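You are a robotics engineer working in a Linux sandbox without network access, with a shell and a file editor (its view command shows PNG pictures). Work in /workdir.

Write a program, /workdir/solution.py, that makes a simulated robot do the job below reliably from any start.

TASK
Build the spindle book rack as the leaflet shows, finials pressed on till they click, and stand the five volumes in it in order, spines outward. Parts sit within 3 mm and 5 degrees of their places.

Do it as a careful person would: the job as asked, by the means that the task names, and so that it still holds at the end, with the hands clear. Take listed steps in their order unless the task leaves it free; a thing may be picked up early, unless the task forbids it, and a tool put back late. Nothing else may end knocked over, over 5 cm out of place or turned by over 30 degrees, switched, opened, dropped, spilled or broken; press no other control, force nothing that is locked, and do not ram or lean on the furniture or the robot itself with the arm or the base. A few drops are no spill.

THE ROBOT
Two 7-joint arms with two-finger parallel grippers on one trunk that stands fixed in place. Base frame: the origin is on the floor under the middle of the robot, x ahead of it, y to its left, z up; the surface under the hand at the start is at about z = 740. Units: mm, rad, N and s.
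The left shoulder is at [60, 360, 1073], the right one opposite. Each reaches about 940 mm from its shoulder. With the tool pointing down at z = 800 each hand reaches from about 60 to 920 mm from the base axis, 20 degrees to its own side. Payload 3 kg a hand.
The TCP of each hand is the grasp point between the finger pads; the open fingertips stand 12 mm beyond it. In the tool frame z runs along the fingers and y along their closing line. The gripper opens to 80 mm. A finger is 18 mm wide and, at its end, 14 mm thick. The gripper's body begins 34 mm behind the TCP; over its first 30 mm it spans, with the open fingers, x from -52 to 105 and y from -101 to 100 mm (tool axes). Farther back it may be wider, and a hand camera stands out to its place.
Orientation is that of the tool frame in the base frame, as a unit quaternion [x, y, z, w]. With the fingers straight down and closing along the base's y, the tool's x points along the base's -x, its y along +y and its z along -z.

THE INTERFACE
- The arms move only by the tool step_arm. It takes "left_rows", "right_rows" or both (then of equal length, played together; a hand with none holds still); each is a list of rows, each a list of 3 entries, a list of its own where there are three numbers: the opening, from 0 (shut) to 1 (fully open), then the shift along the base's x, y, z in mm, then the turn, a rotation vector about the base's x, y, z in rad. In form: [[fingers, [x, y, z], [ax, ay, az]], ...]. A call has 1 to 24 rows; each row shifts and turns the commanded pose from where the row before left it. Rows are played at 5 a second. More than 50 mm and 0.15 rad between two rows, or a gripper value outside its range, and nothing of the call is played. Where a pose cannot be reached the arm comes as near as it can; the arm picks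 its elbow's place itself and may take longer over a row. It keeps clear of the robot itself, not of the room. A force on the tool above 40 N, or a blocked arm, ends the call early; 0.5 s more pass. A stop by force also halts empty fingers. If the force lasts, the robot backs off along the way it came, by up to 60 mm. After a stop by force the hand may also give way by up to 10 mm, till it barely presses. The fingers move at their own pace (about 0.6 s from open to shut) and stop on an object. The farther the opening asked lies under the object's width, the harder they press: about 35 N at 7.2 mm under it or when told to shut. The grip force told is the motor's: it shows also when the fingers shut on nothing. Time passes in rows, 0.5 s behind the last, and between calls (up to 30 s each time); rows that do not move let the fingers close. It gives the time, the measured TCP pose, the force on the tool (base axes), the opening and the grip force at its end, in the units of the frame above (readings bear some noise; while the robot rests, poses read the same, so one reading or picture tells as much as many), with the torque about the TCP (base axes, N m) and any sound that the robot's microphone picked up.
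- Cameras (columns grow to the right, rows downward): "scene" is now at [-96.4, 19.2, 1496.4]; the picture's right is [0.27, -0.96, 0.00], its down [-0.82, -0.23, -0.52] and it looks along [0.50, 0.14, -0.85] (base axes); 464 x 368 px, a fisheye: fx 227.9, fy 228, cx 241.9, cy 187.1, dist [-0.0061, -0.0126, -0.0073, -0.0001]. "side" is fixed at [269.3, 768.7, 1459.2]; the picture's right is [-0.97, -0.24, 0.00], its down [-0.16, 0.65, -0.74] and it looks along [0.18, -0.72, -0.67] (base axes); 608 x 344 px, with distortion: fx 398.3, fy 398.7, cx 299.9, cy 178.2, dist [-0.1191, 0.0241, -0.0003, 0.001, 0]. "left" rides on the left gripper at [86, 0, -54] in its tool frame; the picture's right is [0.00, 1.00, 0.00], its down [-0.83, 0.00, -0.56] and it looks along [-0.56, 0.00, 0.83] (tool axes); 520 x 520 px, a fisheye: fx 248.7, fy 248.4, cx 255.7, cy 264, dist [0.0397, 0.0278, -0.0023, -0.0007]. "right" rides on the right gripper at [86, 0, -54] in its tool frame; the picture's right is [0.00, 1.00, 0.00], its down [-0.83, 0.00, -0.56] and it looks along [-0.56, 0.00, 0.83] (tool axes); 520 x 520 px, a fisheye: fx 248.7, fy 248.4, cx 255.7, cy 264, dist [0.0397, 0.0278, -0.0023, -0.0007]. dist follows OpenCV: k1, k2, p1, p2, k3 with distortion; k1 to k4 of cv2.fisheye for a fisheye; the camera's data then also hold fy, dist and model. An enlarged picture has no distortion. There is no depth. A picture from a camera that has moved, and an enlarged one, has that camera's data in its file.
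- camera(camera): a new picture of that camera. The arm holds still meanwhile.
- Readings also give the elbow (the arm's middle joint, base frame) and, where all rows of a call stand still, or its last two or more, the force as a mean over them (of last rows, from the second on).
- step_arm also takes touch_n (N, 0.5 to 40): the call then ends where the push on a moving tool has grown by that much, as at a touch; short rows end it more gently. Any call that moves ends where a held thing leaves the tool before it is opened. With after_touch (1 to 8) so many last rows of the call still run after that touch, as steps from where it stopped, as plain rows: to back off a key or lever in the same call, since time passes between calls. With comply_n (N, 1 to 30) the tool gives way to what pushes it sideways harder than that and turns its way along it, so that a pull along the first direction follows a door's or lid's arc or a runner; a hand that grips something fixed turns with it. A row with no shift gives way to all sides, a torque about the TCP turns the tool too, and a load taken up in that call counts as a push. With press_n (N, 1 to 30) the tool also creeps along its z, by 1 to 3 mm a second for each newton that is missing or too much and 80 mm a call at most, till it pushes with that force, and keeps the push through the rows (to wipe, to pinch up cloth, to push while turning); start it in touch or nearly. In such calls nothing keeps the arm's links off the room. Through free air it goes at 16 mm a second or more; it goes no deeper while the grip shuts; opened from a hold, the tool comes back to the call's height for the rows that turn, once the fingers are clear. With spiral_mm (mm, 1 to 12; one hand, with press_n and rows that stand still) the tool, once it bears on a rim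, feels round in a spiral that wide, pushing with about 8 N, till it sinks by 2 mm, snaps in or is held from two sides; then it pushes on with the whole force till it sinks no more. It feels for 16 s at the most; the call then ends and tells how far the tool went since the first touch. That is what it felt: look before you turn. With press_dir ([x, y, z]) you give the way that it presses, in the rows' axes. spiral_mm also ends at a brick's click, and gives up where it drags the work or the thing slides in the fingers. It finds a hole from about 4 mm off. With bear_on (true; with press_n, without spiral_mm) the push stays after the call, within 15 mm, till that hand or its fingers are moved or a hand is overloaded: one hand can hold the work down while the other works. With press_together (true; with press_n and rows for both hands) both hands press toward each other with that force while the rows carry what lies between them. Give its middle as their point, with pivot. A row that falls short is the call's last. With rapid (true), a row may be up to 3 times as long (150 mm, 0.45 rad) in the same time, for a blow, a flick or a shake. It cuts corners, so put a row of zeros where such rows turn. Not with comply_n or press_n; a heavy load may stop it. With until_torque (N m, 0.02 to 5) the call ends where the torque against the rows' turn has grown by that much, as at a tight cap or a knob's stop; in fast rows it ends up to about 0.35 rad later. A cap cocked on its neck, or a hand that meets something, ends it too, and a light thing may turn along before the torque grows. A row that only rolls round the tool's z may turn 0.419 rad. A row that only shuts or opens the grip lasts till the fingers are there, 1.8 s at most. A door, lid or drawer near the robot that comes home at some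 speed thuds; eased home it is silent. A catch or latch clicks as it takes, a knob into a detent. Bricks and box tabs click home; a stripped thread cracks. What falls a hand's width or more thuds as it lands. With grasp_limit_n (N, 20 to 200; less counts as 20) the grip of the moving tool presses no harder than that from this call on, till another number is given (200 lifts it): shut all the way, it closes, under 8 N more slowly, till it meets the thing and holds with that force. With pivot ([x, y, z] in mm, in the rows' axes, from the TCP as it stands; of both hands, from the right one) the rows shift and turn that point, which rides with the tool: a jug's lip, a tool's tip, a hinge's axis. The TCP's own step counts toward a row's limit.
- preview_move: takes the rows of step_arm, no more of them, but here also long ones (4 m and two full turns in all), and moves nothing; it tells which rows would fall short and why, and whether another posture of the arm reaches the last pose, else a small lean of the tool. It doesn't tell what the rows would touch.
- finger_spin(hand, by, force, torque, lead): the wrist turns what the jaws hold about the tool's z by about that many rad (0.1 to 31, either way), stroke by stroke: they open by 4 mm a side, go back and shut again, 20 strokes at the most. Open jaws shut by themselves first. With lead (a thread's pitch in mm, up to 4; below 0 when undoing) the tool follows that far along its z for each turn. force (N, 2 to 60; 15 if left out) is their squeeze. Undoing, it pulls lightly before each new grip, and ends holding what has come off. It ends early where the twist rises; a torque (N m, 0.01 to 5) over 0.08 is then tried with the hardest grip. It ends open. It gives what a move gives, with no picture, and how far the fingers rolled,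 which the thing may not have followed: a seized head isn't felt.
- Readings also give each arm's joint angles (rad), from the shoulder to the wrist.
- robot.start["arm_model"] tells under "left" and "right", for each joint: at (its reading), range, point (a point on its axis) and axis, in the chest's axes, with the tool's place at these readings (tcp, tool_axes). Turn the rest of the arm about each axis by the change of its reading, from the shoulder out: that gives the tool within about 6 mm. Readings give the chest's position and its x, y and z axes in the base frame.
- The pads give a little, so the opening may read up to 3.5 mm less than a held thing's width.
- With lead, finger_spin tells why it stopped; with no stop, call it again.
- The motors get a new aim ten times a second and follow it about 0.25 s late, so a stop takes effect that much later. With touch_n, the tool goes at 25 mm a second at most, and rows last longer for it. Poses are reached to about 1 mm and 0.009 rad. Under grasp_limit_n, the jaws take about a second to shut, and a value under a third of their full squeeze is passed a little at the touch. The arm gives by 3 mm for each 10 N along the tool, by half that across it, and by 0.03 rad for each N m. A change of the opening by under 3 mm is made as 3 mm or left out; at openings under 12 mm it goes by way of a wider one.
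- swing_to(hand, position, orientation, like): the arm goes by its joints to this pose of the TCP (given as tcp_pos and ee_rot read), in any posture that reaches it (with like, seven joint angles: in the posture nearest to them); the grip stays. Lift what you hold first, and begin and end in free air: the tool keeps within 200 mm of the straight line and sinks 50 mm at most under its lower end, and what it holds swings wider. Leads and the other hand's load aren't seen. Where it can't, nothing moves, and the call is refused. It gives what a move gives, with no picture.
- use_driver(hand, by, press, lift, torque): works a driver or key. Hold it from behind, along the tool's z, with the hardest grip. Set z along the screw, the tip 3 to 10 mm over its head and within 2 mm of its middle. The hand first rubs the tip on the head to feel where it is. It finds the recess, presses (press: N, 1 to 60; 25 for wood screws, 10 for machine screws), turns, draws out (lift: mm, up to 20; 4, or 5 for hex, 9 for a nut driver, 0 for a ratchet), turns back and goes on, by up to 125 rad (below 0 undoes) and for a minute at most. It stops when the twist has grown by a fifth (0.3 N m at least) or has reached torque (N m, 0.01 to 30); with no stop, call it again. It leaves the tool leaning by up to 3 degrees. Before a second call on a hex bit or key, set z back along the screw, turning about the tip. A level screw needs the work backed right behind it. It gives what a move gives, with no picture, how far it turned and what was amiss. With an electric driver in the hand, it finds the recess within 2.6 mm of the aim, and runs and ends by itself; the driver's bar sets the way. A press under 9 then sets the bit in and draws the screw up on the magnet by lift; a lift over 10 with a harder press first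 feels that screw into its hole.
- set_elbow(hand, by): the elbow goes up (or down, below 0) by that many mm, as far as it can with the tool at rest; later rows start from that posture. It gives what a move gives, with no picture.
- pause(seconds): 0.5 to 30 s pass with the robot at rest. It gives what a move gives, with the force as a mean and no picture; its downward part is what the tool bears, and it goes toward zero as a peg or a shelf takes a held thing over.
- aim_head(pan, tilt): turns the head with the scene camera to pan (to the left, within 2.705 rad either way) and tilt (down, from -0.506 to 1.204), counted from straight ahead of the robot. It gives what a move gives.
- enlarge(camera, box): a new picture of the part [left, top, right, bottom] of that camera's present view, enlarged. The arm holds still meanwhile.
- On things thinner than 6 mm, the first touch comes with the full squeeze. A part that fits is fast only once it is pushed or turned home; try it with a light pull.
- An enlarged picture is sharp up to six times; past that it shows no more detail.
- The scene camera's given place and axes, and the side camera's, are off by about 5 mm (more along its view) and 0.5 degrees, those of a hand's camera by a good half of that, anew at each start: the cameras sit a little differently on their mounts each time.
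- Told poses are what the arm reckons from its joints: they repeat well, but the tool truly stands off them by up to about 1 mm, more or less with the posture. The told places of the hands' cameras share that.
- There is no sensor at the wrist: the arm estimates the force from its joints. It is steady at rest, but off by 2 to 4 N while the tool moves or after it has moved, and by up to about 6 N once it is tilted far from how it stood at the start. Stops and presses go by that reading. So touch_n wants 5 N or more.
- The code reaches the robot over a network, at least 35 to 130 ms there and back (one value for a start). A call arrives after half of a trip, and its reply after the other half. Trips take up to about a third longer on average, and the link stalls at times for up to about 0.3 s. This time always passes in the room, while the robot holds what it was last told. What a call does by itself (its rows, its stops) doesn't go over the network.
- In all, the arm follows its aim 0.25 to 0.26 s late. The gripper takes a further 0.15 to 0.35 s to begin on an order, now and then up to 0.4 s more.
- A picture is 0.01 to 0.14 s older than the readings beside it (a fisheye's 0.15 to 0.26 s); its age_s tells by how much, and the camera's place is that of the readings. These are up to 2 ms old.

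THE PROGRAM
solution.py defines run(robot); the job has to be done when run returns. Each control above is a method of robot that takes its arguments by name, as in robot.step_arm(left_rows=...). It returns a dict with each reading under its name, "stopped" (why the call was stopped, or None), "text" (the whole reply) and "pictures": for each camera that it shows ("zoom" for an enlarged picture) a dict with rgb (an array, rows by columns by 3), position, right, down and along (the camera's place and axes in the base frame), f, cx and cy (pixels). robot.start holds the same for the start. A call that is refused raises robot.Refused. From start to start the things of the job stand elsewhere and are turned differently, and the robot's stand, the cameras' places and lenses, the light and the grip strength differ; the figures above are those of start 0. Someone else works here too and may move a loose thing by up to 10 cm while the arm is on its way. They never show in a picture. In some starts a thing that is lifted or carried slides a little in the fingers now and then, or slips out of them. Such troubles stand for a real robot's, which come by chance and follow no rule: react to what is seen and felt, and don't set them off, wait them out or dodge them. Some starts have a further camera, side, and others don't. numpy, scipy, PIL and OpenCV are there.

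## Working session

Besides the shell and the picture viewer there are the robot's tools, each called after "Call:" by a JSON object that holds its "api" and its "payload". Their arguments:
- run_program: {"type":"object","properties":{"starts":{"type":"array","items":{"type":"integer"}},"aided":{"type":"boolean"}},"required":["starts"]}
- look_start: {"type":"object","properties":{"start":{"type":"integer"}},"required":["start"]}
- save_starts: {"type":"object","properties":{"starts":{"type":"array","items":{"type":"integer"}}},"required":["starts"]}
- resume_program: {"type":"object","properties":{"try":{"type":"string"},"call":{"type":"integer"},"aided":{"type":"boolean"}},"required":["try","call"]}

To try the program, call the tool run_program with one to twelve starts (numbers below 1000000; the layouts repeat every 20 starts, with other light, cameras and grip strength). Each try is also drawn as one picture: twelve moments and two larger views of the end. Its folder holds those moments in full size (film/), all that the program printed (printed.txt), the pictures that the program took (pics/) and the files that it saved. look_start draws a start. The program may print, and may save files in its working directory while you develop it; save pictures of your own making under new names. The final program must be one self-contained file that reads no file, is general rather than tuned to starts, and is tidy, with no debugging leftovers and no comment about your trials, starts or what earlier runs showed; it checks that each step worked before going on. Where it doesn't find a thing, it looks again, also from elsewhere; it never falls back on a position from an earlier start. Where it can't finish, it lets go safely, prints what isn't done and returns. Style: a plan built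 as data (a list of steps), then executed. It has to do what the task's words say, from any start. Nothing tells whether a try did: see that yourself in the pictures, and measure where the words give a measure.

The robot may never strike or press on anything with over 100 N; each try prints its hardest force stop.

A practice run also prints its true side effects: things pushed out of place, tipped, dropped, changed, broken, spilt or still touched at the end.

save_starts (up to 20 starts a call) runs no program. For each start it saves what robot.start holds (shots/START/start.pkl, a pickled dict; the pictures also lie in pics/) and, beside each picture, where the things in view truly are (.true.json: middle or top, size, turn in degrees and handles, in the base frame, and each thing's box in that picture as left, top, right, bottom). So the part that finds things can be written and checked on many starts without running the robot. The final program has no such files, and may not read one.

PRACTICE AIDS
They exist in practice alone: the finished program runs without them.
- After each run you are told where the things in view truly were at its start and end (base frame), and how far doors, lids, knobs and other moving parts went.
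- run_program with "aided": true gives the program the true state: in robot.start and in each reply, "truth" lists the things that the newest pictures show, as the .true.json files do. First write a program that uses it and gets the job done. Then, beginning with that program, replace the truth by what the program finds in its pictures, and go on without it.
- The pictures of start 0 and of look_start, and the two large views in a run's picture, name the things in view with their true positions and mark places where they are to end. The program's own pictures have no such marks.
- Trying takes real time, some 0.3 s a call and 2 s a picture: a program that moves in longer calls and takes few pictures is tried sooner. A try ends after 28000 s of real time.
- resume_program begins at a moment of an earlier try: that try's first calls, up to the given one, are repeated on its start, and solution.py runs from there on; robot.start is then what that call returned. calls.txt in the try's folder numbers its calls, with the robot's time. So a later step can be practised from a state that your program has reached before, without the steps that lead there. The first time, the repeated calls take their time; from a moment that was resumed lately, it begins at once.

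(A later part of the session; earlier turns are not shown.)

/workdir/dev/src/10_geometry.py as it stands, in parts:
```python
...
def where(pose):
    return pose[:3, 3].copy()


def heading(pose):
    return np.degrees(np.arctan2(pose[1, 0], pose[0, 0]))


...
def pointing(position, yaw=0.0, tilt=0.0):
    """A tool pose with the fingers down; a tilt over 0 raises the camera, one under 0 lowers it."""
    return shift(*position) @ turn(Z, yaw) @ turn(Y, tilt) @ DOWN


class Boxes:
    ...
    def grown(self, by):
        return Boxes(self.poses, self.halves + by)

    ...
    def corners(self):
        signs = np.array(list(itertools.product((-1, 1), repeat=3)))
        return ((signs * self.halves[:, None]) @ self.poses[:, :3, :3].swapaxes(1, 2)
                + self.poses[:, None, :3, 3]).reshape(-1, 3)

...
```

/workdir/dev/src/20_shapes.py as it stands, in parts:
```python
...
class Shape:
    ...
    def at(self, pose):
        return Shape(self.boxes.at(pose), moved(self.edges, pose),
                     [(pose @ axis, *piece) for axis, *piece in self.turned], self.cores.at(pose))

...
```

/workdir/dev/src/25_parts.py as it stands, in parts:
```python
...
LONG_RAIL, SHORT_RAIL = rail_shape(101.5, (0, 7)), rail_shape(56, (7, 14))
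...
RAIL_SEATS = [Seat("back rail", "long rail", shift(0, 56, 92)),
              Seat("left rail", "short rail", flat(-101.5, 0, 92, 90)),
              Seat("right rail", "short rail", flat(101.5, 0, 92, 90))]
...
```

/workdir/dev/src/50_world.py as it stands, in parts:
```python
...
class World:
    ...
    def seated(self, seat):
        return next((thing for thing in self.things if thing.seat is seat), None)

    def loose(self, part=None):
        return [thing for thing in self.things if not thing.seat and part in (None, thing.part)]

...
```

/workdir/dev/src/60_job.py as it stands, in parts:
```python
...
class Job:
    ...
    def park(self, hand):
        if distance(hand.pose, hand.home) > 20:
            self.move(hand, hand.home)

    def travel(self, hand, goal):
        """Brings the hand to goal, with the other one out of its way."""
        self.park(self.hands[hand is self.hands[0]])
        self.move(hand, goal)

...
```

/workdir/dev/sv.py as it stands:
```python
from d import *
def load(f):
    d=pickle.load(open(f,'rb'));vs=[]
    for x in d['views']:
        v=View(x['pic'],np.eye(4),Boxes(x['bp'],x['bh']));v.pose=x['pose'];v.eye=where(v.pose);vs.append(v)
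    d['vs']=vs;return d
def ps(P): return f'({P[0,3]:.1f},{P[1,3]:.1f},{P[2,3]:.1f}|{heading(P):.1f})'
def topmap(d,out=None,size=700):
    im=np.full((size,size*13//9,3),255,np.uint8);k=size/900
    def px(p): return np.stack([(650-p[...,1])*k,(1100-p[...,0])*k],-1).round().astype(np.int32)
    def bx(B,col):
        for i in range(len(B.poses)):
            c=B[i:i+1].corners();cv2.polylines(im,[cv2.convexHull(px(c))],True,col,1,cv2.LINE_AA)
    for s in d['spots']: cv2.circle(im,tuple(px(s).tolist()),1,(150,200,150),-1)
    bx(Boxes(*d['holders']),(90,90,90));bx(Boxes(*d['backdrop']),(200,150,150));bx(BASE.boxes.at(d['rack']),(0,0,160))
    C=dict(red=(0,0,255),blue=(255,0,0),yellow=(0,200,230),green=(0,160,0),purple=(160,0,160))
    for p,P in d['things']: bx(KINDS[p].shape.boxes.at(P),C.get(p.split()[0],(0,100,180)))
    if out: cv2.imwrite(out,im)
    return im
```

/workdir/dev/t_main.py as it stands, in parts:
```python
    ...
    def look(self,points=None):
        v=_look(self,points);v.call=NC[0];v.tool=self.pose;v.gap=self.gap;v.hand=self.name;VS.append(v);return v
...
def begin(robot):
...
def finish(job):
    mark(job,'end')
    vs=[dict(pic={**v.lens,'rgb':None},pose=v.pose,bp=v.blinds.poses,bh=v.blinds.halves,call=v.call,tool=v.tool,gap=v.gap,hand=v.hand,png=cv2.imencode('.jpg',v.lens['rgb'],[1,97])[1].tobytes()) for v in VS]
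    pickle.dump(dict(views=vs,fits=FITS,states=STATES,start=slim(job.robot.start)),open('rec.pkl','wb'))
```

```bash
cd /workdir && cat dev/src/60_job.py dev/t_go.py dev/t_main.py
```

```text
# ---------------------------------------------------------------- doing the job

class Job:
    def __init__(self, robot):
        self.robot = robot
        self.hands = [Hand(robot, "right"), Hand(robot, "left")]
        self.world = World()

    # ------------------------------------------------------------ moving

    def move(self, hand, goal):
        """Brings the hand to goal by a free way."""
        front = self.world.leaflet[0, 3] if self.world.leaflet is not None else np.inf
        legs = route(hand, goal, self.world.obstacles(hand.load), hand.body(), front)
        if legs is None:
            raise Trouble("there is no free way")
        stopped = (hand.play([pose for leg in legs[:-1] for pose in leg + leg[-1:]])
                   or distance(hand.pose, goal) + angle(hand.pose, goal) > 3 and hand.play(legs[-1], touch_n=12))
        if stopped or distance(hand.pose, goal) > 8:
            raise Trouble(f"the {hand.name} arm did not get there ({stopped})")

    def park(self, hand):
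        if distance(hand.pose, hand.home) > 20:
            self.move(hand, hand.home)

    def travel(self, hand, goal):
        """Brings the hand to goal, with the other one out of its way."""
        self.park(self.hands[hand is self.hands[0]])
        self.move(hand, goal)

    def look_from(self, hand, x, y, z):
        self.travel(hand, hand.upright_at((x, y, z)))
        return hand.look()

    # ------------------------------------------------------------ looking round

    def find_base(self):
        hand = self.hands[0]
        for x, y in ((400, -40), (520, 60), (400, 200), (520, -200)):
            found = find_rack(self.world, [self.look_from(hand, x, y, 1080)], WHOLE_TABLE, 2.5)
            if found.support > SEEN:
                self.world.rack = found.pose
                return
        raise Trouble("the base is not to be seen")

    def calibrate(self, hand):
        x, y, _ = where(self.world.rack)
        base_views, finger_views = [], []
        for dx, dy, z, opening in ((-130, 90, 1000, 80), (-30, 10, 970, 24)):
            hand.set_fingers(opening)
            self.travel(hand, hand.upright_at((x + dx, y + dy * hand.side, z)))
            base_views.append(hand.look(BASE.boxes.grown(15).at(self.world.rack).corners()))
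            finger_views.append((hand.look(fingers(hand.gap)[::3].grown(8).at(hand.pose).corners()), hand.gap))
        found = calibrate_camera(hand, self.world.rack, base_views, finger_views)
        if found.support < 0.65:
            raise Trouble(f"the {hand.name} camera could not be calibrated")
        self.world.rack = found.pose

    def tour(self, hand):
        """Views of the hand's side of the table."""
        x, y, _ = where(self.world.rack)
        hand.set_fingers(80)
        stations = ([(-20, 20), (-130, 90), (-10, 260), (-240, 150)] if hand.side > 0 else
                    [(-20, -20), (-130, -90), (-10, -250), (-20, -440), (-200, -420), (-240, -150)])
        return [self.look_from(hand, x + dx, y + dy, 1000) for dx, dy in stations]

    def survey(self):
        world = self.world = World()
        self.find_base()
        tours = []
        for hand in self.hands:
            self.calibrate(hand)
            tours.append(self.tour(hand))
        right, left = tours
        for part in ("divider", "spindle"):
            world.things += [Thing(part, pose) for pose in find_holder(world, right, part)]
        world.things += name_volumes(world, left, find_holder(world, left, "volume"), table_tint(world, left))
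        find_backdrop(world, right[:3] + left[:2])
        find_missing(world, right + left)
        find_spots(world, right + left, table_tint(world, right + left))

    def look_round(self):
        """Checks all that is known of the loose parts, and looks for those that are missing."""
        world = self.world
        views = [view for hand in self.hands for view in self.tour(hand)]
        for thing in world.loose():
            found = match_resting(thing.kind.shape, thing.pose, views, world.screens(thing))
            if found.support > 0.4:
                thing.pose = found.pose
            else:
                world.things.remove(thing)
        find_missing(world, views)

    def recover(self):
        """Gets the hands clear after a trouble, and finds out how things stand."""
        world = self.world
        for hand in self.hands:
            if hand.load and not hand.grips(hand.load.kind.width):
                world.things.remove(hand.load)
                hand.load = None
            if not hand.load and hand.opening == 0:
                hand.set_fingers(hand.gap + TAKE_PLAY)
            if hand.body().gaps(hand.pose, world.obstacles(hand.load))[0] < 10:
                hand.rise(LOOK_RISE)
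        if any(map(world.missing, KINDS)) and not any(hand.load for hand in self.hands):
            self.look_round()

    def attempt(self, step, *arguments):
        for tries_left in range(5, -1, -1):
            try:
                return step(*arguments)
            except Trouble:
                if not tries_left:
                    raise
                self.recover()

    # ------------------------------------------------------------ taking and leaving

    def sight(self, hand, thing):
        """Measures a thing from close by."""
        shape = thing.kind.shape
        view = hand.look(shape.boxes.grown(12).at(thing.pose).corners())
        found = match_resting(shape, thing.pose, [view], self.world.screens(thing))
        if found.support < SEEN:
            if not thing.seat:
                self.world.things.remove(thing)
            raise Trouble(f"the {thing.part} is not where it was")
        thing.pose = found.pose

    def grasp(self, thing, way):
        """Shuts the jaws on a thing where it stands."""
        hand, kind, planned = way.hand, thing.kind, thing.pose
        hand.set_fingers(kind.width + TAKE_PLAY)
        self.travel(hand, shift(z=LOOK_RISE) @ way.tool)
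        self.sight(hand, thing)
        tool = thing.pose @ inverse(planned) @ way.tool
        if distance(tool, way.tool) > 5 or angle(tool, way.tool) > 12:
            raise Trouble(f"the {thing.part} lies otherwise than it did")
        hand.line(shift(z=25) @ tool)
        if hand.line(tool, 8, touch_n=8):
            raise Trouble(f"the fingers met something on their way to the {thing.part}")
        hand.set_fingers(0)
        if not hand.grips(kind.width):
            raise Trouble(f"the jaws missed the {thing.part}")

    def take(self, thing, way):
        hand = way.hand
        self.grasp(thing, way)
        held = inverse(hand.pose) @ thing.pose
        centre = (inverse(hand.pose) @ thing.pose @ way.grip.pose)[1, 3]
        hand.load, hand.held = thing, shift(y=-centre) @ held
        if hand.rise(25, 8) or not hand.grips(thing.kind.width):
            raise Trouble(f"the {thing.part} did not come along")

    def let_go(self, hand):
        thing = hand.load
        thing.pose, hand.load = hand.load_pose(), None
        hand.set_fingers(thing.kind.width + LEAVE_PLAY)
        hand.rise(LOOK_RISE)
        return thing

    def relocate(self, thing, take, leave):
        """Lays a thing down elsewhere."""
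        hand = take.hand
        self.take(thing, take)
        self.travel(hand, shift(z=15) @ leave.tool)
        hand.line(shift(z=-1) @ leave.tool, 4, touch_n=6)
        self.let_go(hand)
        thing.pose = leave.target
        self.sight(hand, thing)

    # ------------------------------------------------------------ the rack

    def measure_rack(self, views, about=np.eye(4)):
        """Fits the rack to the views, most closely at the pose about in its own frame; gives whether it is there."""
        world = self.world
        screens = sum((hand.load.kind.shape.boxes.grown(1).at(hand.load_pose()) for hand in self.hands if hand.load),
                      world.screens(rack=False))
        found = fit(world.rack_shape().at(inverse(about)), world.rack @ about, views, (2, 2, 0.6, 0, 0, 0.8), screens)
        if found.support > SEEN:
            world.move_rack(found.pose @ inverse(about))
        return found.support > SEEN

    def watch_rack(self, hand):
        """Looks whether the rack stands where it stood, and else for where it has gone."""
        world, before = self.world, self.world.rack
        views = [hand.look()]
        if not self.measure_rack(views):
            for dx, dy in ((-130, 0), (-40, 100), (-40, -100)):
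                views.append(self.look_from(hand, *where(before)[:2] + (dx, dy), 1080))
                found = find_rack(world, views, around(before, 150))
                if found.support > SEEN:
                    world.move_rack(found.pose)
                    break
            else:
                raise Trouble("the rack is not to be seen")
        return distance(before, world.rack) < 5 and angle(before, world.rack) < 2

    def make_room(self):
        """Draws the rack to where the hands have room at every seat."""
        world = self.world
        goal = roomy_pose(world, self.hands)
        if distance(goal, world.rack) < 1:
            return
        way = way_to_hook(world, self.hands, goal)
        if way.cost == np.inf:
            raise Trouble("there is no room for the fingers behind the base")
        hand, hook = way.hand, inverse(world.rack) @ way.tool
        hand.set_fingers(80)
        self.travel(hand, shift(z=100) @ way.tool)
        if not self.watch_rack(hand):
            raise Trouble("the rack is not where it was")
        self.move(hand, shift(z=25) @ world.rack @ hook)
        if hand.line(world.rack @ hook, 5, touch_n=8):
            raise Trouble("the fingers met something behind the base")
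        tools = rack_path(world.rack, shift(-HOOK_PLAY - 2) @ goal) @ hook
        hand.play(list(tools), touch_n=35)
        log('   slid',hand.force,where(hand.pose),where(tools[-1]))
        world.move_rack(shift(HOOK_PLAY + 2) @ flat(*where(hand.pose @ inverse(hook))[:2], TABLE, heading(goal)))
        hand.line(shift(HOOK_PLAY + 2) @ hand.pose)
        hand.rise(100)
        self.watch_rack(hand)

    def clear(self):
        """Moves the loose parts that the rack will hide or run into."""
        world = self.world
        goal = roomy_pose(world, self.hands)
        for seat in RAIL_SEATS[:2] + FINIAL_SEATS[:1]:
            for thing in world.loose(seat.part):
                later = world.before(seat, goal, thing)
                if (BASE.boxes.gaps(rack_path(world.rack, goal), thing.kind.shape.boxes.at(thing.pose)).min() < 10
                        or cheapest(way for hand in self.hands for way in ways_to_take(later, hand, thing)).cost > 8):
                    take, leave = detour(world, later, self.hands, thing, seat)
                    if take.cost < np.inf:
                        self.relocate(thing, take, leave)

    # ------------------------------------------------------------ fitting the parts

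    def fetch(self, seat):
        """Takes a part for this seat, and gives the hand that holds it."""
        world = self.world
        ways = [(direct_way(world, self.hands, thing, seat), thing) for thing in world.loose(seat.part)]
        if not ways:
            raise Trouble(f"no {seat.part} is to be seen")
        way, thing = min(ways, key=lambda pair: pair[0].cost)
        if way.cost == np.inf:
            take, leave = detour(world, world, self.hands, thing, seat)
            if take.cost == np.inf:
                raise Trouble(f"the {thing.part} cannot be got at")
            self.relocate(thing, take, leave)
            way = direct_way(world, self.hands, thing, seat)
        self.take(thing, way)
        return way.hand

    def bring(self, hand, seat):
        """Carries the load to above its seat, and gives the way to let it down."""
        world, thing = self.world, hand.load
        for _ in range(3):
            way = cheapest(ways_to_seat(world, hand, seat, thing, [Grip(inverse(hand.held))]))
            if way.cost == np.inf:
                raise Trouble(f"there is no room for the hand at the {seat.name}")
            way.target = inverse(world.rack) @ way.target
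            height = max(CLEAR_HEIGHTS[seat in VOLUME_SEATS] - hand.body().lowest(way.tool), thing.kind.mouth + 25)
            self.travel(hand, shift(z=height) @ way.tool)
            hand.measure_load(hand.look(thing.kind.shape.boxes.grown(12).at(hand.load_pose()).corners()))
            if self.watch_rack(hand):
                return way
        raise Trouble("the rack does not stay in its place")

    def aim(self, hand, seat, way):
        """Brings the load squarely over the mouth of its seat."""
        world, thing = self.world, hand.load
        kind = thing.kind

        def over(height):
            return shift(z=kind.mouth + height) @ world.rack @ way.target @ inverse(hand.held)

        self.move(hand, over(16))
        for height in (8, 5, 5):
            points = kind.shape.boxes.grown(14).at(world.rack @ way.target @ shift(z=kind.mouth)).corners()
            view = hand.look(points)
            hand.measure_load(view)
            if not self.measure_rack([view], seat.pose):
                raise Trouble("the rack is not where it was")
            error = inverse(world.rack @ way.target) @ hand.load_pose()
            if height == 5 and length(error[:2, 3]) < 0.8 and angle(error, np.eye(4)) < 1.2:
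                break
            hand.line(over(height))

    def insert(self, hand, seat, way):
        """Lets the load down into its seat, and gives how far it stays over it."""
        kind = hand.load.kind
        target = self.world.rack @ way.target @ inverse(hand.held)
        hand.line(shift(z=kind.mouth + 2) @ target)
        hand.line(shift(z=way.release) @ target, 4, touch_n=14)
        return hand.pose[2, 3] - target[2, 3]

    def inspect(self, hand, seat):
        """How the part in this seat is off its place, or None if it is not seen there."""
        world, thing = self.world, self.world.seated(seat)
        view = hand.look(thing.kind.shape.boxes.grown(25).at(thing.pose).corners())
        self.measure_rack([view], seat.pose)
        found = fit(thing.kind.shape, thing.pose, [view], (1, 1, 3, 1, 1, 1), world.screens(thing))
        return inverse(thing.pose) @ found.pose if found.support > SEEN else None

    def press(self, seat, force):
        """Presses a part home with the shut fingers, and gives whether it clicked."""
        world, thing = self.world, self.world.seated(seat)
        way = way_to_press(world, self.hands, thing)
        if way.cost == np.inf:
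            raise Trouble(f"there is no room to press on the {seat.name}")
        hand, tool = way.hand, inverse(world.rack) @ way.tool
        hand.set_fingers(0)
        self.travel(hand, shift(z=LOOK_RISE) @ way.tool)
        self.inspect(hand, seat)
        hand.line(shift(z=12) @ world.rack @ tool)
        hand.line(shift(z=-14) @ world.rack @ tool, 1.5, touch_n=force)
        log('   pressed',hand.force,(hand.pose[2,3]-way.tool[2,3]).round(1),hand.reply['text'][-300:])
        hand.rise(LOOK_RISE)
        self.inspect(hand, seat)

    def install(self, seat):
        hand = next((hand for hand in self.hands if hand.load), None) or self.fetch(seat)
        kind = hand.load.kind
        for _ in range(3):
            way = self.bring(hand, seat)
            self.aim(hand, seat, way)
            if self.insert(hand, seat, way) < max(kind.mouth - 4, way.release + 2):
                break
            hand.rise(20)
        else:
            raise Trouble(f"the {seat.name} does not go in")
        thing = self.let_go(hand)
        thing.seat, thing.pose = seat, self.world.rack @ seat.pose
        self.inspect(hand, seat)
        if seat in FINIAL_SEATS:
            self.press(seat, 32)
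def run(robot):
    job=begin(robot);t=time.time()
    steps=[('survey',job.survey),('clear',job.clear),('room',job.make_room)]+[(s.name,lambda s=s:job.install(s)) for s in SEATS]
    try:
        for name,f in steps:
            if globals().get('FROM') and name!=FROM and not STATES: continue
            mark(job,name);job.attempt(f)
    except Exception: print(traceback.format_exc()[-300:])
    print(round(time.time()-t),'s');finish(job)

# ---- dev main
import base64,zlib
def dump_state(job):
    W=job.world
    return dict(call=NC[0],rack=W.rack,leaflet=W.leaflet,things=[(t.part,t.pose,SEATS.index(t.seat) if t.seat else None) for t in W.things],spots=W.spots,
      holders=[(b.poses,b.halves) for b in (W.holders.boxes,W.holders.cores)],hedges=W.holders.edges,backdrop=(W.backdrop.poses,W.backdrop.halves),
      hands=[dict(correction=h.correction,opening=h.opening,held=h.held,load=W.things.index(h.load) if h.load else None) for h in job.hands],
      extra={k:v for k,v in W.__dict__.items() if k not in('rack','leaflet','things','spots','holders','backdrop')})
def slim(st):
    st={k:v for k,v in st.items() if k not in('text','truth')};st['pictures']={k:{**p,'rgb':np.zeros_like(p['rgb'])} for k,p in st['pictures'].items()};return st
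def restore(job,s):
    W=job.world;W.rack=s['rack'];W.leaflet=s['leaflet'];W.spots=s['spots'];W.backdrop=Boxes(*s['backdrop']);W.__dict__.update(s['extra'])
    W.holders=Shape(Boxes(*s['holders'][0]),s['hedges'],cores=Boxes(*s['holders'][1]))
    W.things=[Thing(p,P,None if k is None else SEATS[k]) for p,P,k in s['things']]
    for h,d in zip(job.hands,s['hands']):
        h.correction,h.opening,h.held=d['correction'],d['opening'],d['held'];h.load=None if d['load'] is None else W.things[d['load']]
    NC[0]=s['call']
def short(a):
    if isinstance(a,(Hand,Seat)):return a.name
    if isinstance(a,Thing):return a.part+ps(a.pose)
    if isinstance(a,Way):
        if a.hand is None:return 'NOWAY'
        _,yaw,lean=a.hand.kinematics.split(a.tool);return f'Way[{a.hand.name} c{a.cost:.1f} {where(a.tool).round().tolist()} yaw{yaw:.0f} lean{np.degrees(lean).round().tolist()[:2]} rel{a.release}]'
    if isinstance(a,np.ndarray) and a.shape==(4,4):return ps(a)
    if isinstance(a,Match):return f'M{ps(a.pose)} s{a.support:.2f}'
    if isinstance(a,(float,np.floating)):return f'{a:.2f}'
    if isinstance(a,(int,str,bool,np.bool_)) or a is None:return str(a)
    if isinstance(a,tuple):return '('+','.join(map(short,a))+')'
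    return '.'
DEPTH=[0];VS=[];FITS=[];STATES=[]
def trace(owner,name,after=None):
    f=getattr(owner,name) if owner else globals()[name]
    def g(*a,**k):
        log(' '*DEPTH[0]+f'#{NC[0]} {name}',*[short(x) for x in a if short(x)!='.']);DEPTH[0]+=1;t=time.process_time()
        try: r=f(*a,**k)
        except Trouble as e: log(' '*DEPTH[0]+f'!! {e}');raise
        finally: DEPTH[0]-=1
        t=time.process_time()-t
        if r is not None or after: log(' '*DEPTH[0]+f' ->',short(r),after(r,*a) if after else '',f'({t:.0f}s)' if t>3 and not owner else '')
        return r
    setattr(owner,name,g) if owner else globals().__setitem__(name,g)
def instrument():
    _look=Hand.look
    def look(self,points=None):
        v=_look(self,points);v.call=NC[0];v.tool=self.pose;v.gap=self.gap;v.hand=self.name;VS.append(v);return v
    Hand.look=look
    _fit=fit;_best=best
    def fit2(shape,pose,views,spread,screens=Boxes()):
        m=_fit(shape,pose,views,spread,screens);m.rec=(shape,pose,views,screens)
        if sys._getframe(1).f_code.co_name not in('<genexpr>','<listcomp>','measure_load'): note(m,sys._getframe(1).f_code.co_name)
        return m
    def best2(ms):
        m=_best(ms)
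        if hasattr(m,'rec'):note(m,sys._getframe(1).f_code.co_name)
        return m
    def note(m,who):
        shape,pose,views,screens=m.rec
        if len(views)<3: log(' '*DEPTH[0]+f'{who[-7:]} @{views[-1].call} s{m.support:.2f}',d6(pose,m.pose))
        v=views[-1];e=moved(shape.outline(apply(inverse(m.pose),v.eye)),m.pose);e=e[v.covers(e[:,0])&~(v.blinds+screens).hide(e[:,0],v.eye)]
        FITS.append((v.call,who,m.support,v.project(e[:,0]).astype(np.float32),e[:,5].any(1)))
    globals()['fit']=fit2;globals()['best']=best2
    def tdiff(name,shape,P):
        c=(shape.boxes.at(P).corners().max(0)+shape.boxes.at(P).corners().min(0))/2
        ts=[t for t in TRUTH[0] or [] if t['name']==name]
        if not ts:return ''
        t=min(ts,key=lambda t:length(t['centre']-c))
        return f"T{(t['centre']-c).round(1).tolist()} y{wrap(t['yaw']-heading(P),90):.0f} t{t['tilt']}"
    def after(owner,name,g):
        f=getattr(owner,name)
        def h(*a,**k):
            r=f(*a,**k);x=g(*a)
            if x:LOG.seek(LOG.tell()-1);log('',x)
            return r
        setattr(owner,name,h)
    _ml=Hand.measure_load
    def ml(h,v):
        old=h.held;_ml(h,v);shape=h.load.kind.shape
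        m=_fit(shape,h.load_pose(),[v],(.01,)*6);m.rec=(shape,h.pose@old,[v],Boxes());note(m,'load')
    Hand.measure_load=ml
    after(Hand,'measure_load',lambda h,*a:tdiff(h.load.part,h.load.kind.shape,h.load_pose()))
    after(Job,'measure_rack',lambda j,*a:tdiff('rack base',BASE,j.world.rack))
    after(Job,'inspect',lambda j,h,seat:tdiff(seat.part,KINDS[seat.part].shape,j.world.rack@seat.pose))
    for n in TRACED:
        if hasattr(Job,n):trace(Job,n,(lambda r,job,hand,*a:f'F{hand.force.round(1).tolist()} gap{hand.gap}') if n in('insert',) else (lambda r,job,th,way,*a:f'gap{way.hand.gap}') if n=='grasp' else None)
        elif n in globals():trace(None,n)
TRACED='press survey clear make_room install relocate grasp bring aim insert inspect watch_rack roomy_pose detour press_home recover look_round check slide push tamp'.split()
def begin(robot):
    instrument();spy=Spy(robot);R=globals().get('RESUME')
    if R:
        R=pickle.loads(zlib.decompress(base64.b64decode(R)));now=spy.start;spy.start=R['start']
    job=Job(spy)
    if R:
        restore(job,R['state'])
        for h in job.hands:h.read(now)
    return job
def mark(job,name):
    if job.world.rack is not None: STATES.append((name,dump_state(job)))
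def finish(job):
    mark(job,'end')
    vs=[dict(pic={**v.lens,'rgb':None},pose=v.pose,bp=v.blinds.poses,bh=v.blinds.halves,call=v.call,tool=v.tool,gap=v.gap,hand=v.hand,png=cv2.imencode('.jpg',v.lens['rgb'],[1,97])[1].tobytes()) for v in VS]
    pickle.dump(dict(views=vs,fits=FITS,states=STATES,start=slim(job.robot.start)),open('rec.pkl','wb'))
```

```bash
cd /workdir && cat dev/dbg.py | head -60; cat dev/lg.sh dev/sm.sh dev/build.sh dev/res.py
```

```text
# ---- dev instrumentation
import pickle,time,traceback,sys
np.set_printoptions(precision=1,suppress=True,linewidth=170)
LOG=open('log.txt','w')
def log(*a): print(*a,file=LOG,flush=True)
def ps(P): return f'({P[0,3]:.1f},{P[1,3]:.1f},{P[2,3]:.1f}|{heading(P):.1f})'
def d6(A,B):
    E=inverse(A)@B;return f'd{where(E).round(1).tolist()} r{np.degrees(rotvec(E[:3,:3])).round(1).tolist()}'
NC=[0];TRUTH=[None]
class Spy:
    def __init__(s,r): s.r=r;s.start=r.start;s.Refused=r.Refused
    def __getattr__(s,k):
        f=getattr(s.r,k)
        def g(**kw):
            NC[0]+=1;r=f(**kw)
            if r.get('truth'):TRUTH[0]=r['truth']
            for p in (r.get('pictures') or {}).values(): p['call']=NC[0]
            opts={a:b for a,b in kw.items() if not a.endswith('rows') and a not in('box','camera')}
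            if r.get('stopped') or r.get('sound') or 'press_n' in kw: log(f'   #{NC[0]}',k,opts,'STOP',r.get('stopped'),'SOUND',r.get('sound'))
            return r
        return g
#!/bin/bash
# lg.sh RUN FROMPATTERN [lines] : condensed log
sed -n "/$2/,\$p" /workdir/runs/$1*/log.txt | grep -v -E 'watch_rack|-> True| aim | insert | bring | inspect [lr]' | sed 's/; the commanded pose.*SOUND/ SOUND/; s/the force on the tool changed by as much as was asked/TOUCH/' | head -${3:-60} | cut -c1-${4:-160}
#!/bin/bash
# sm.sh RUN : troubles and stops with the step they came in
for d in /workdir/runs/$1*; do echo "== $(basename $d) $(tail -1 $d/printed.txt | cut -c1-80)"; awk '/^#[0-9]+ [a-z_]+/{step=$0} /!!/{m=$0; sub(/^ */,"",m); if(m!=last||step!=ls)print substr(step,1,40) " | " substr(m,1,120); last=m; ls=step}' $d/log.txt | head -${2:-12}; done
#!/bin/bash
# build.sh [tail files]: sources + optional dev tail -> solution.py
cd /workdir; cat dev/src/*.py "$@" > solution.py; python3 -m py_compile solution.py && wc -l solution.py
# res.py RUN STEPNAME -> dev/resume.py with the embedded state; prints the call number
import pickle,glob,sys,zlib,base64
run=sorted(glob.glob(f'/workdir/runs/{sys.argv[1]}*'))[-1];d=pickle.load(open(run+'/rec.pkl','rb'))
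s=[s for n,s in d['states'] if n==sys.argv[2]][-1]
open('/workdir/dev/resume.py','w').write(f"RESUME={base64.b64encode(zlib.compress(pickle.dumps(dict(state=s,start=d['start']))))!r}\nFROM={sys.argv[2]!r}\n")
print(run.split('/')[-1],s['call'])
```

```bash
cd /workdir && dev/lg.sh 022 'install back rail' 75 170; ls runs | tail -5; ls runs/022_start44
```

```text
#244 install back rail
 #244 grasp long rail(498.1,-520.1,741.1|150.4) Way[right c12.3 [524.0, -535.0, 757.0] yaw-30 lean[0.0, 15.0] rel0.0]
  resting @248 s0.67 d[0.7, -0.4, 0.7] r[0.0, 0.0, 0.0]
  -> None gap17.2 
  load @255 s0.71 d[-1.1, -0.7, -1.5] r[-0.0, -0.1, -0.0] T[0.8, -1.6, -0.4] y0 t1
   re_rack @256 s0.68 d[-0.3, 2.0, -0.2] r[0.0, 0.0, -0.3] T[-0.2, 0.2, 0.3] y0 t0
  -> Way[right c8.5 [560.0, 42.0, 860.0] yaw94 lean[0.0, 15.0] rel12]  
  load @258 s0.70 d[0.4, 0.0, 1.5] r[-0.0, 0.7, 0.1] T[0.5, -1.0, -2.1] y0 t0
  re_rack @258 s0.67 d[0.1, -0.0, -0.2] r[0.0, 0.0, -0.0] T[-0.2, 0.3, 0.5] y0 t0
  load @260 s0.72 d[-0.2, 0.2, 0.0] r[0.0, -0.1, -0.0] T[0.3, -1.3, -1.8] y0 t0
  re_rack @260 s0.69 d[0.4, -0.1, -0.2] r[0.0, 0.0, -0.0] T[-0.2, 0.6, 0.6] y0 t0
  -> 11.93 F[-1.5, -1.8, 1.6] gap17.2 
  re_rack @265 s0.64 d[-0.4, 0.1, 0.6] r[0.0, 0.0, -0.0] T[-0.3, 0.2, 0.0] y0 t0
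  inspect @265 s0.64 d[-1.5, 0.3, 1.8] r[-0.3, -0.1, 0.0] T[-0.2, 0.6, 0.0] y0 t0
  -> (-1.5,0.3,1.8|0.0)  
#265 install left rail
 #265 grasp short rail(319.9,139.7,739.2|79.2) Way[right c4.2 [316.0, 120.0, 754.0] yaw79 lean[0.0, 0.0] rel0.0]
  resting @269 s0.88 d[0.6, 1.2, -0.5] r[0.0, 0.0, -0.1]
  -> None gap17.4 
  load @275 s0.83 d[1.0, -0.3, 0.0] r[-0.0, -0.4, -0.3] T[-1.4, -0.4, 1.1] y-0 t0
   re_rack @276 s0.62 d[0.4, -1.5, -0.3] r[0.0, 0.0, 0.1] T[1.2, 0.7, 0.3] y0 t0
  -> Way[right c2.0 [482.0, 109.0, 847.0] yaw4 lean[0.0, -0.0] rel1]  
  load @278 s0.82 d[-0.0, 0.1, 0.2] r[-0.0, 0.1, -0.0] T[-0.7, 0.2, 0.9] y0 t0
  re_rack @278 s0.55 d[0.6, 0.7, 0.2] r[0.0, 0.0, -0.1] T[1.2, 0.7, 0.3] y0 t0
  !! the rack is not where it was
 !! the rack is not where it was
#278 recover
#279 install left rail
  load @281 s0.83 d[0.0, -0.0, -0.1] r[-0.0, -0.0, 0.0] T[-0.9, 0.3, 1.3] y0 t1
   re_rack @282 s0.63 d[-0.2, 0.0, 0.1] r[0.0, 0.0, -0.0] T[1.2, 0.6, 0.2] y0 t0
  -> Way[right c2.0 [479.0, 108.0, 847.0] yaw4 lean[0.0, 0.0] rel1]  
  load @284 s0.83 d[-0.1, 0.1, -0.2] r[-0.0, 0.1, 0.1] T[-1.4, 0.2, 1.2] y0 t1
  re_rack @284 s0.60 d[0.4, 0.3, -0.2] r[0.0, 0.0, -0.1] T[0.9, 0.3, 0.4] y0 t0
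  load @286 s0.82 d[-0.5, -0.1, 0.2] r[-0.0, -0.1, 0.1] T[-0.5, -0.5, 1.3] y-0 t0
  re_rack @286 s0.57 d[-0.1, 0.2, 0.3] r[0.0, 0.0, -0.1] T[1.2, 0.1, 0.1] y0 t0
  -> 4.05 F[-3.0, -2.4, 8.5] gap17.4 
  re_rack @291 s0.55 d[-0.5, 0.1, 0.1] r[0.0, 0.0, 0.2] T[1.3, 0.0, -0.0] y0 t0
  inspect @291 s0.58 d[-2.5, 0.4, 0.4] r[0.1, -0.5, 0.1] T[1.1, -0.2, 1.0] y0 t7
  -> (-2.5,0.4,0.4|0.1)  
#291 install right rail
 #291 grasp short rail(301.2,-346.5,739.6|83.0) Way[left c4.0 [301.0, -346.0, 754.0] yaw-97 lean[0.0, 0.0] rel0.0]
  !! the left arm did not get there (None)
 !! the left arm did not get there (None)
#296 recover
#296 install right rail
 #296 grasp short rail(301.2,-346.5,739.6|83.0) Way[left c4.0 [301.0, -346.0, 754.0] yaw-97 lean[0.0, 0.0] rel0.0]
  !! the left arm did not get there (None)
 !! the left arm did not get there (None)
#299 recover
#299 install right rail
 #299 grasp short rail(301.2,-346.5,739.6|83.0) Way[left c4.0 [301.0, -346.0, 754.0] yaw-97 lean[0.0, 0.0] rel0.0]
  !! the left arm did not get there (None)
 !! the left arm did not get there (None)
#302 recover
#302 install right rail
 #302 grasp short rail(301.2,-346.5,739.6|83.0) Way[left c4.0 [301.0, -346.0, 754.0] yaw-97 lean[0.0, 0.0] rel0.0]
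  !! the left arm did not get there (None)
 !! the left arm did not get there (None)
#305 recover
#305 install right rail
 #305 grasp short rail(301.2,-346.5,739.6|83.0) Way[left c4.0 [301.0, -346.0, 754.0] yaw-97 lean[0.0, 0.0] rel0.0]
  !! the left arm did not get there (None)
 !! the left arm did not get there (None)
#308 recover
#308 install right rail
 #308 grasp short rail(301.2,-346.5,739.6|83.0) Way[left c4.0 [301.0, -346.0, 754.0] yaw-97 lean[0.0, 0.0] rel0.0]
  !! the left arm did not get there (None)
 !! the left arm did not get there (None)
018_start51
019_start44
020_start44
021_start44
022_start44
calls.txt
film
film.png
log.txt
pics
printed.txt
rec.pkl
solution.py
```

```bash
cd /workdir && tail -25 runs/022_start44/calls.txt | cut -c1-420; cat dev/r.py
```

```text
287 464.2 s step_arm
288 466.0 s step_arm
289 467.5 s step_arm
290 468.9 s step_arm
291 468.9 s enlarge
292 470.1 s step_arm
293 475.4 s step_arm
294 480.8 s step_arm
295 482.2 s step_arm
296 482.9 s step_arm
297 483.8 s step_arm
298 485.1 s step_arm
299 485.9 s step_arm
300 486.7 s step_arm
301 488.1 s step_arm
302 488.8 s step_arm
303 489.7 s step_arm
304 491.1 s step_arm
305 491.8 s step_arm
306 492.6 s step_arm
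307 494.0 s step_arm
308 494.8 s step_arm
309 495.6 s step_arm
310 496.9 s step_arm
311 497.7 s step_arm
from sv import *
import os
def rd(tag):
    g=sorted(glob.glob(f'/workdir/runs/{tag}*'));return g[-1]
def rec(tag):
    d=pickle.load(open(rd(tag)+'/rec.pkl','rb'));d['V']={}
    class L(dict):
        def __missing__(s,c):
            x=next(x for x in d['views'] if x['call']==c)
            x['pic']['rgb']=cv2.imdecode(np.frombuffer(x['png'],np.uint8),1)
            v=View(x['pic'],np.eye(4),Boxes(x['bp'],x['bh']));v.pose=x['pose'];v.eye=where(v.pose);v.tool=x['tool'];v.gap=x['gap'];v.call=c;v.hand=x['hand'];s[c]=v;return v
    d['V']=L();return d
def overlay(d,c,gain=1.4,dots=True):
    im=np.clip(d['V'][c].lens['rgb'][:,:,::-1]*float(gain),0,255).astype(np.uint8).copy();k=0
    for call,who,s,pts,known in d['fits']:
        if call==c:
            col=[(0,255,0),(255,0,255),(0,255,255)][k%3];k+=1
            if dots:
                for p,kn in zip(pts,known): cv2.circle(im,tuple((p*8).round().astype(int).tolist()),8,col if kn else(255,255,0),-1,cv2.LINE_AA,3)
            cv2.putText(im,f'{who} {s:.2f}',(4,16+16*k),0,.5,col)
    cv2.putText(im,f'#{c}',(4,16),0,.55,(255,255,255),2);return im
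def mkworld(d,name):
    s=[s for n,s in d['states'] if n==name][-1] if isinstance(name,str) else d['states'][name][1]
    class R:start=d['start']
    W=World();hands=[Hand(R,'right'),Hand(R,'left')]
    W.rack=s['rack'];W.leaflet=s['leaflet'];W.spots=s['spots'];W.backdrop=Boxes(*s['backdrop']);W.__dict__.update(s['extra'])
    W.holders=Shape(Boxes(*s['holders'][0]),s['hedges'],cores=Boxes(*s['holders'][1]))
    W.things=[Thing(p,P,None if k is None else SEATS[k]) for p,P,k in s['things']]
    for h,x in zip(hands,s['hands']): h.correction=x['correction']
    return W,hands
def wmap(W,size=500): return topmap(dict(spots=W.spots,holders=(W.holders.boxes.poses,W.holders.boxes.halves),backdrop=(W.backdrop.poses,W.backdrop.halves),rack=W.rack,things=[(t.part,t.pose) for t in W.things]),size=size)
if __name__=='__main__':
    ims=[]
    for a in sys.argv[1:]:
        if '_' in a: d=rec(a)
        elif a.startswith('map'): ims.append(cv2.resize(wmap(mkworld(d,int(a[3:] or -1))[0],720),(520,360),interpolation=cv2.INTER_AREA))
        elif a.endswith('n'): ims.append(overlay(d,int(a[:-1]),dots=False))
        else: ims.append(overlay(d,int(a)))
    mont(ims,'/workdir/tmp/o.png',min(len(ims),3))
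```

View /workdir/runs/022_start44/film.png

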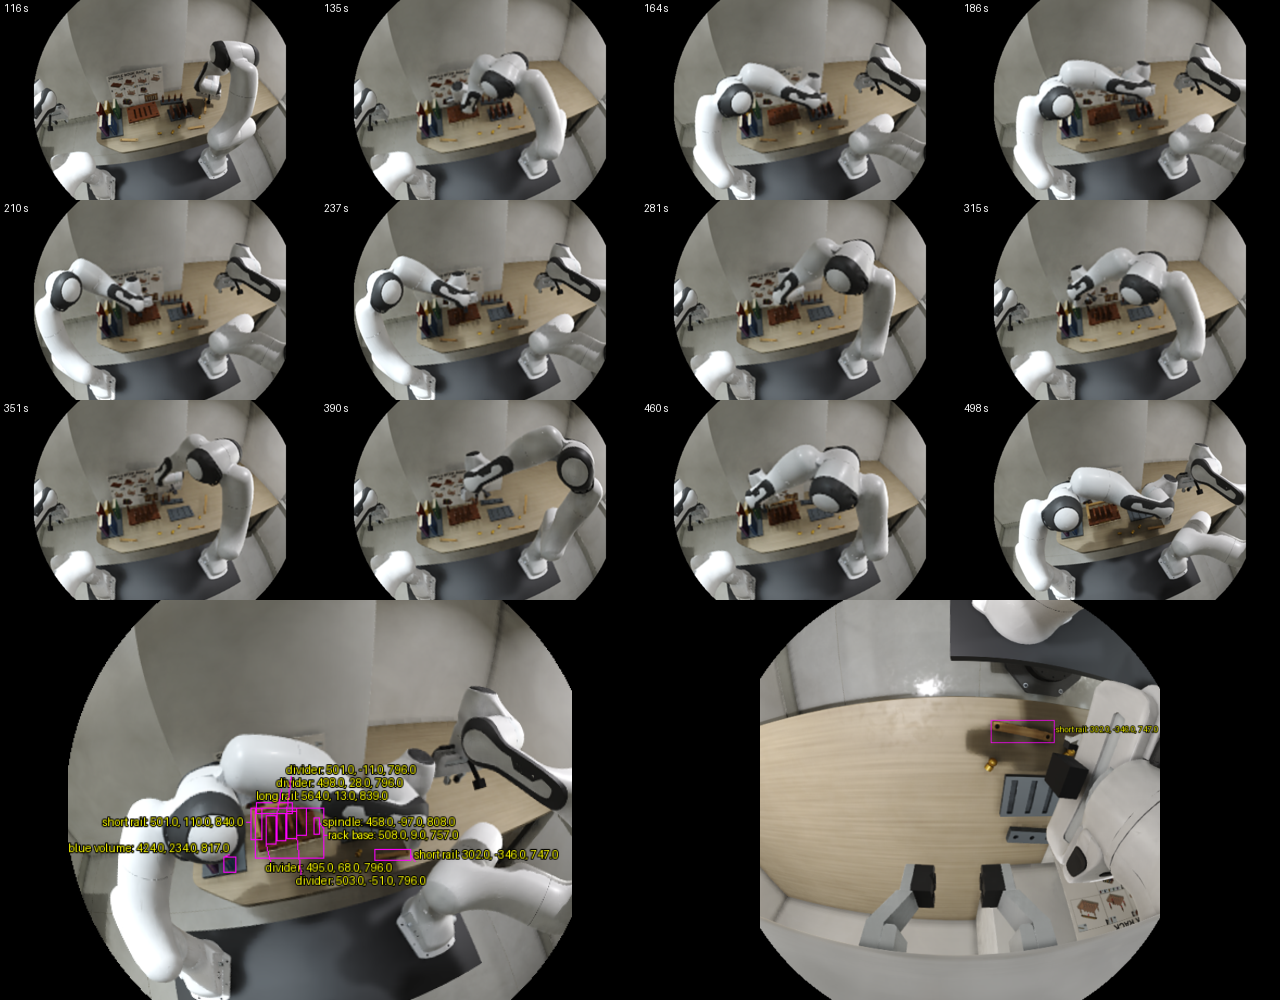

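```bash
cd /workdir && python3 dev/r.py 022_start44 265 265n 286 291 291n 278 && cat runs/022_start44/printed.txt | tail -30 | cut -c1-300; ls runs/022_start44/pics | tail -4; ls runs/022_start44/film
```

```text
^^^^^^^^^^^^^^^^^^^^^^^^^^^^^^^^^
  File "solution.py", line 1309, in travel
    self.move(hand, goal)
    ~~~~~~~~~^^^^^^^^^^^^
  File "solution.py", line 1300, in move
    raise Trouble(f"the {hand.name} arm did not get there ({stopped})")
<run_path>.Trouble: the left arm did not get there (None)

195 s
326_zoom.json
326_zoom.png
331_zoom.json
331_zoom.png
00_116s.png
01_135s.png
02_164s.png
03_186s.png
04_210s.png
05_237s.png
06_281s.png
07_315s.png
08_351s.png
09_390s.png
10_460s.png
11_498s.png
```

View /workdir/tmp/o.png

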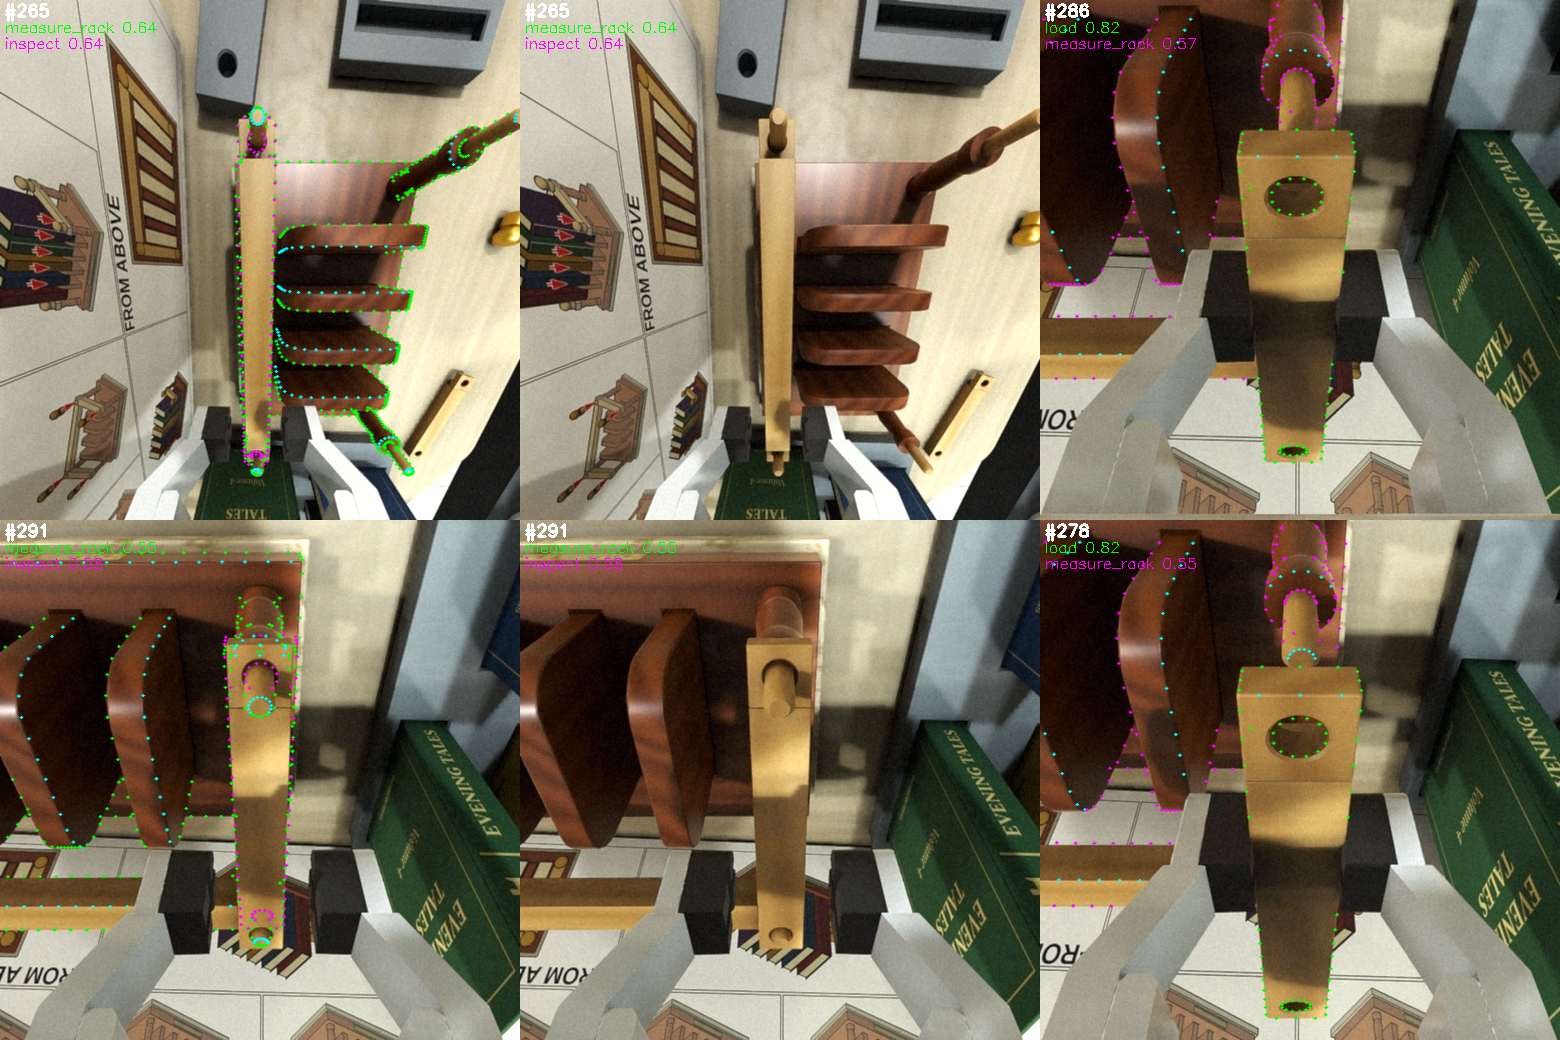

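```bash
cd /workdir && python3 dev/res.py 022 'right rail' && cat > dev/t_x.py <<'EOF'
def run(robot):
    job=begin(robot);W=job.world;R,L=job.hands
    try:
        job.park(R)
        P=W.seated(RAIL_SEATS[1]).pose
        c=where(P)
        # look at the seated left rail from the right side, low
        job.travel(L,pointing(c+(-20,60,150),-90,0))
        L.look(SHORT_RAIL.boxes.grown(25).at(P).corners())
        job.travel(L,pointing(c+(0,-130,130),90,-30))
        L.look(SHORT_RAIL.boxes.grown(25).at(P).corners())
        L.look()
        t=W.loose('short rail')[0];c=where(t.pose)
        job.travel(R,pointing(c+(80,0,90),180+heading(t.pose)-90,-25))
        R.look(SHORT_RAIL.boxes.grown(15).at(t.pose).corners())
    except Exception: print(traceback.format_exc()[-400:])
    finish(job)
EOF
dev/build.sh dev/dbg.py dev/t_main.py dev/resume.py dev/t_x.py
```

```text
022_start44 291
1760 solution.py
```

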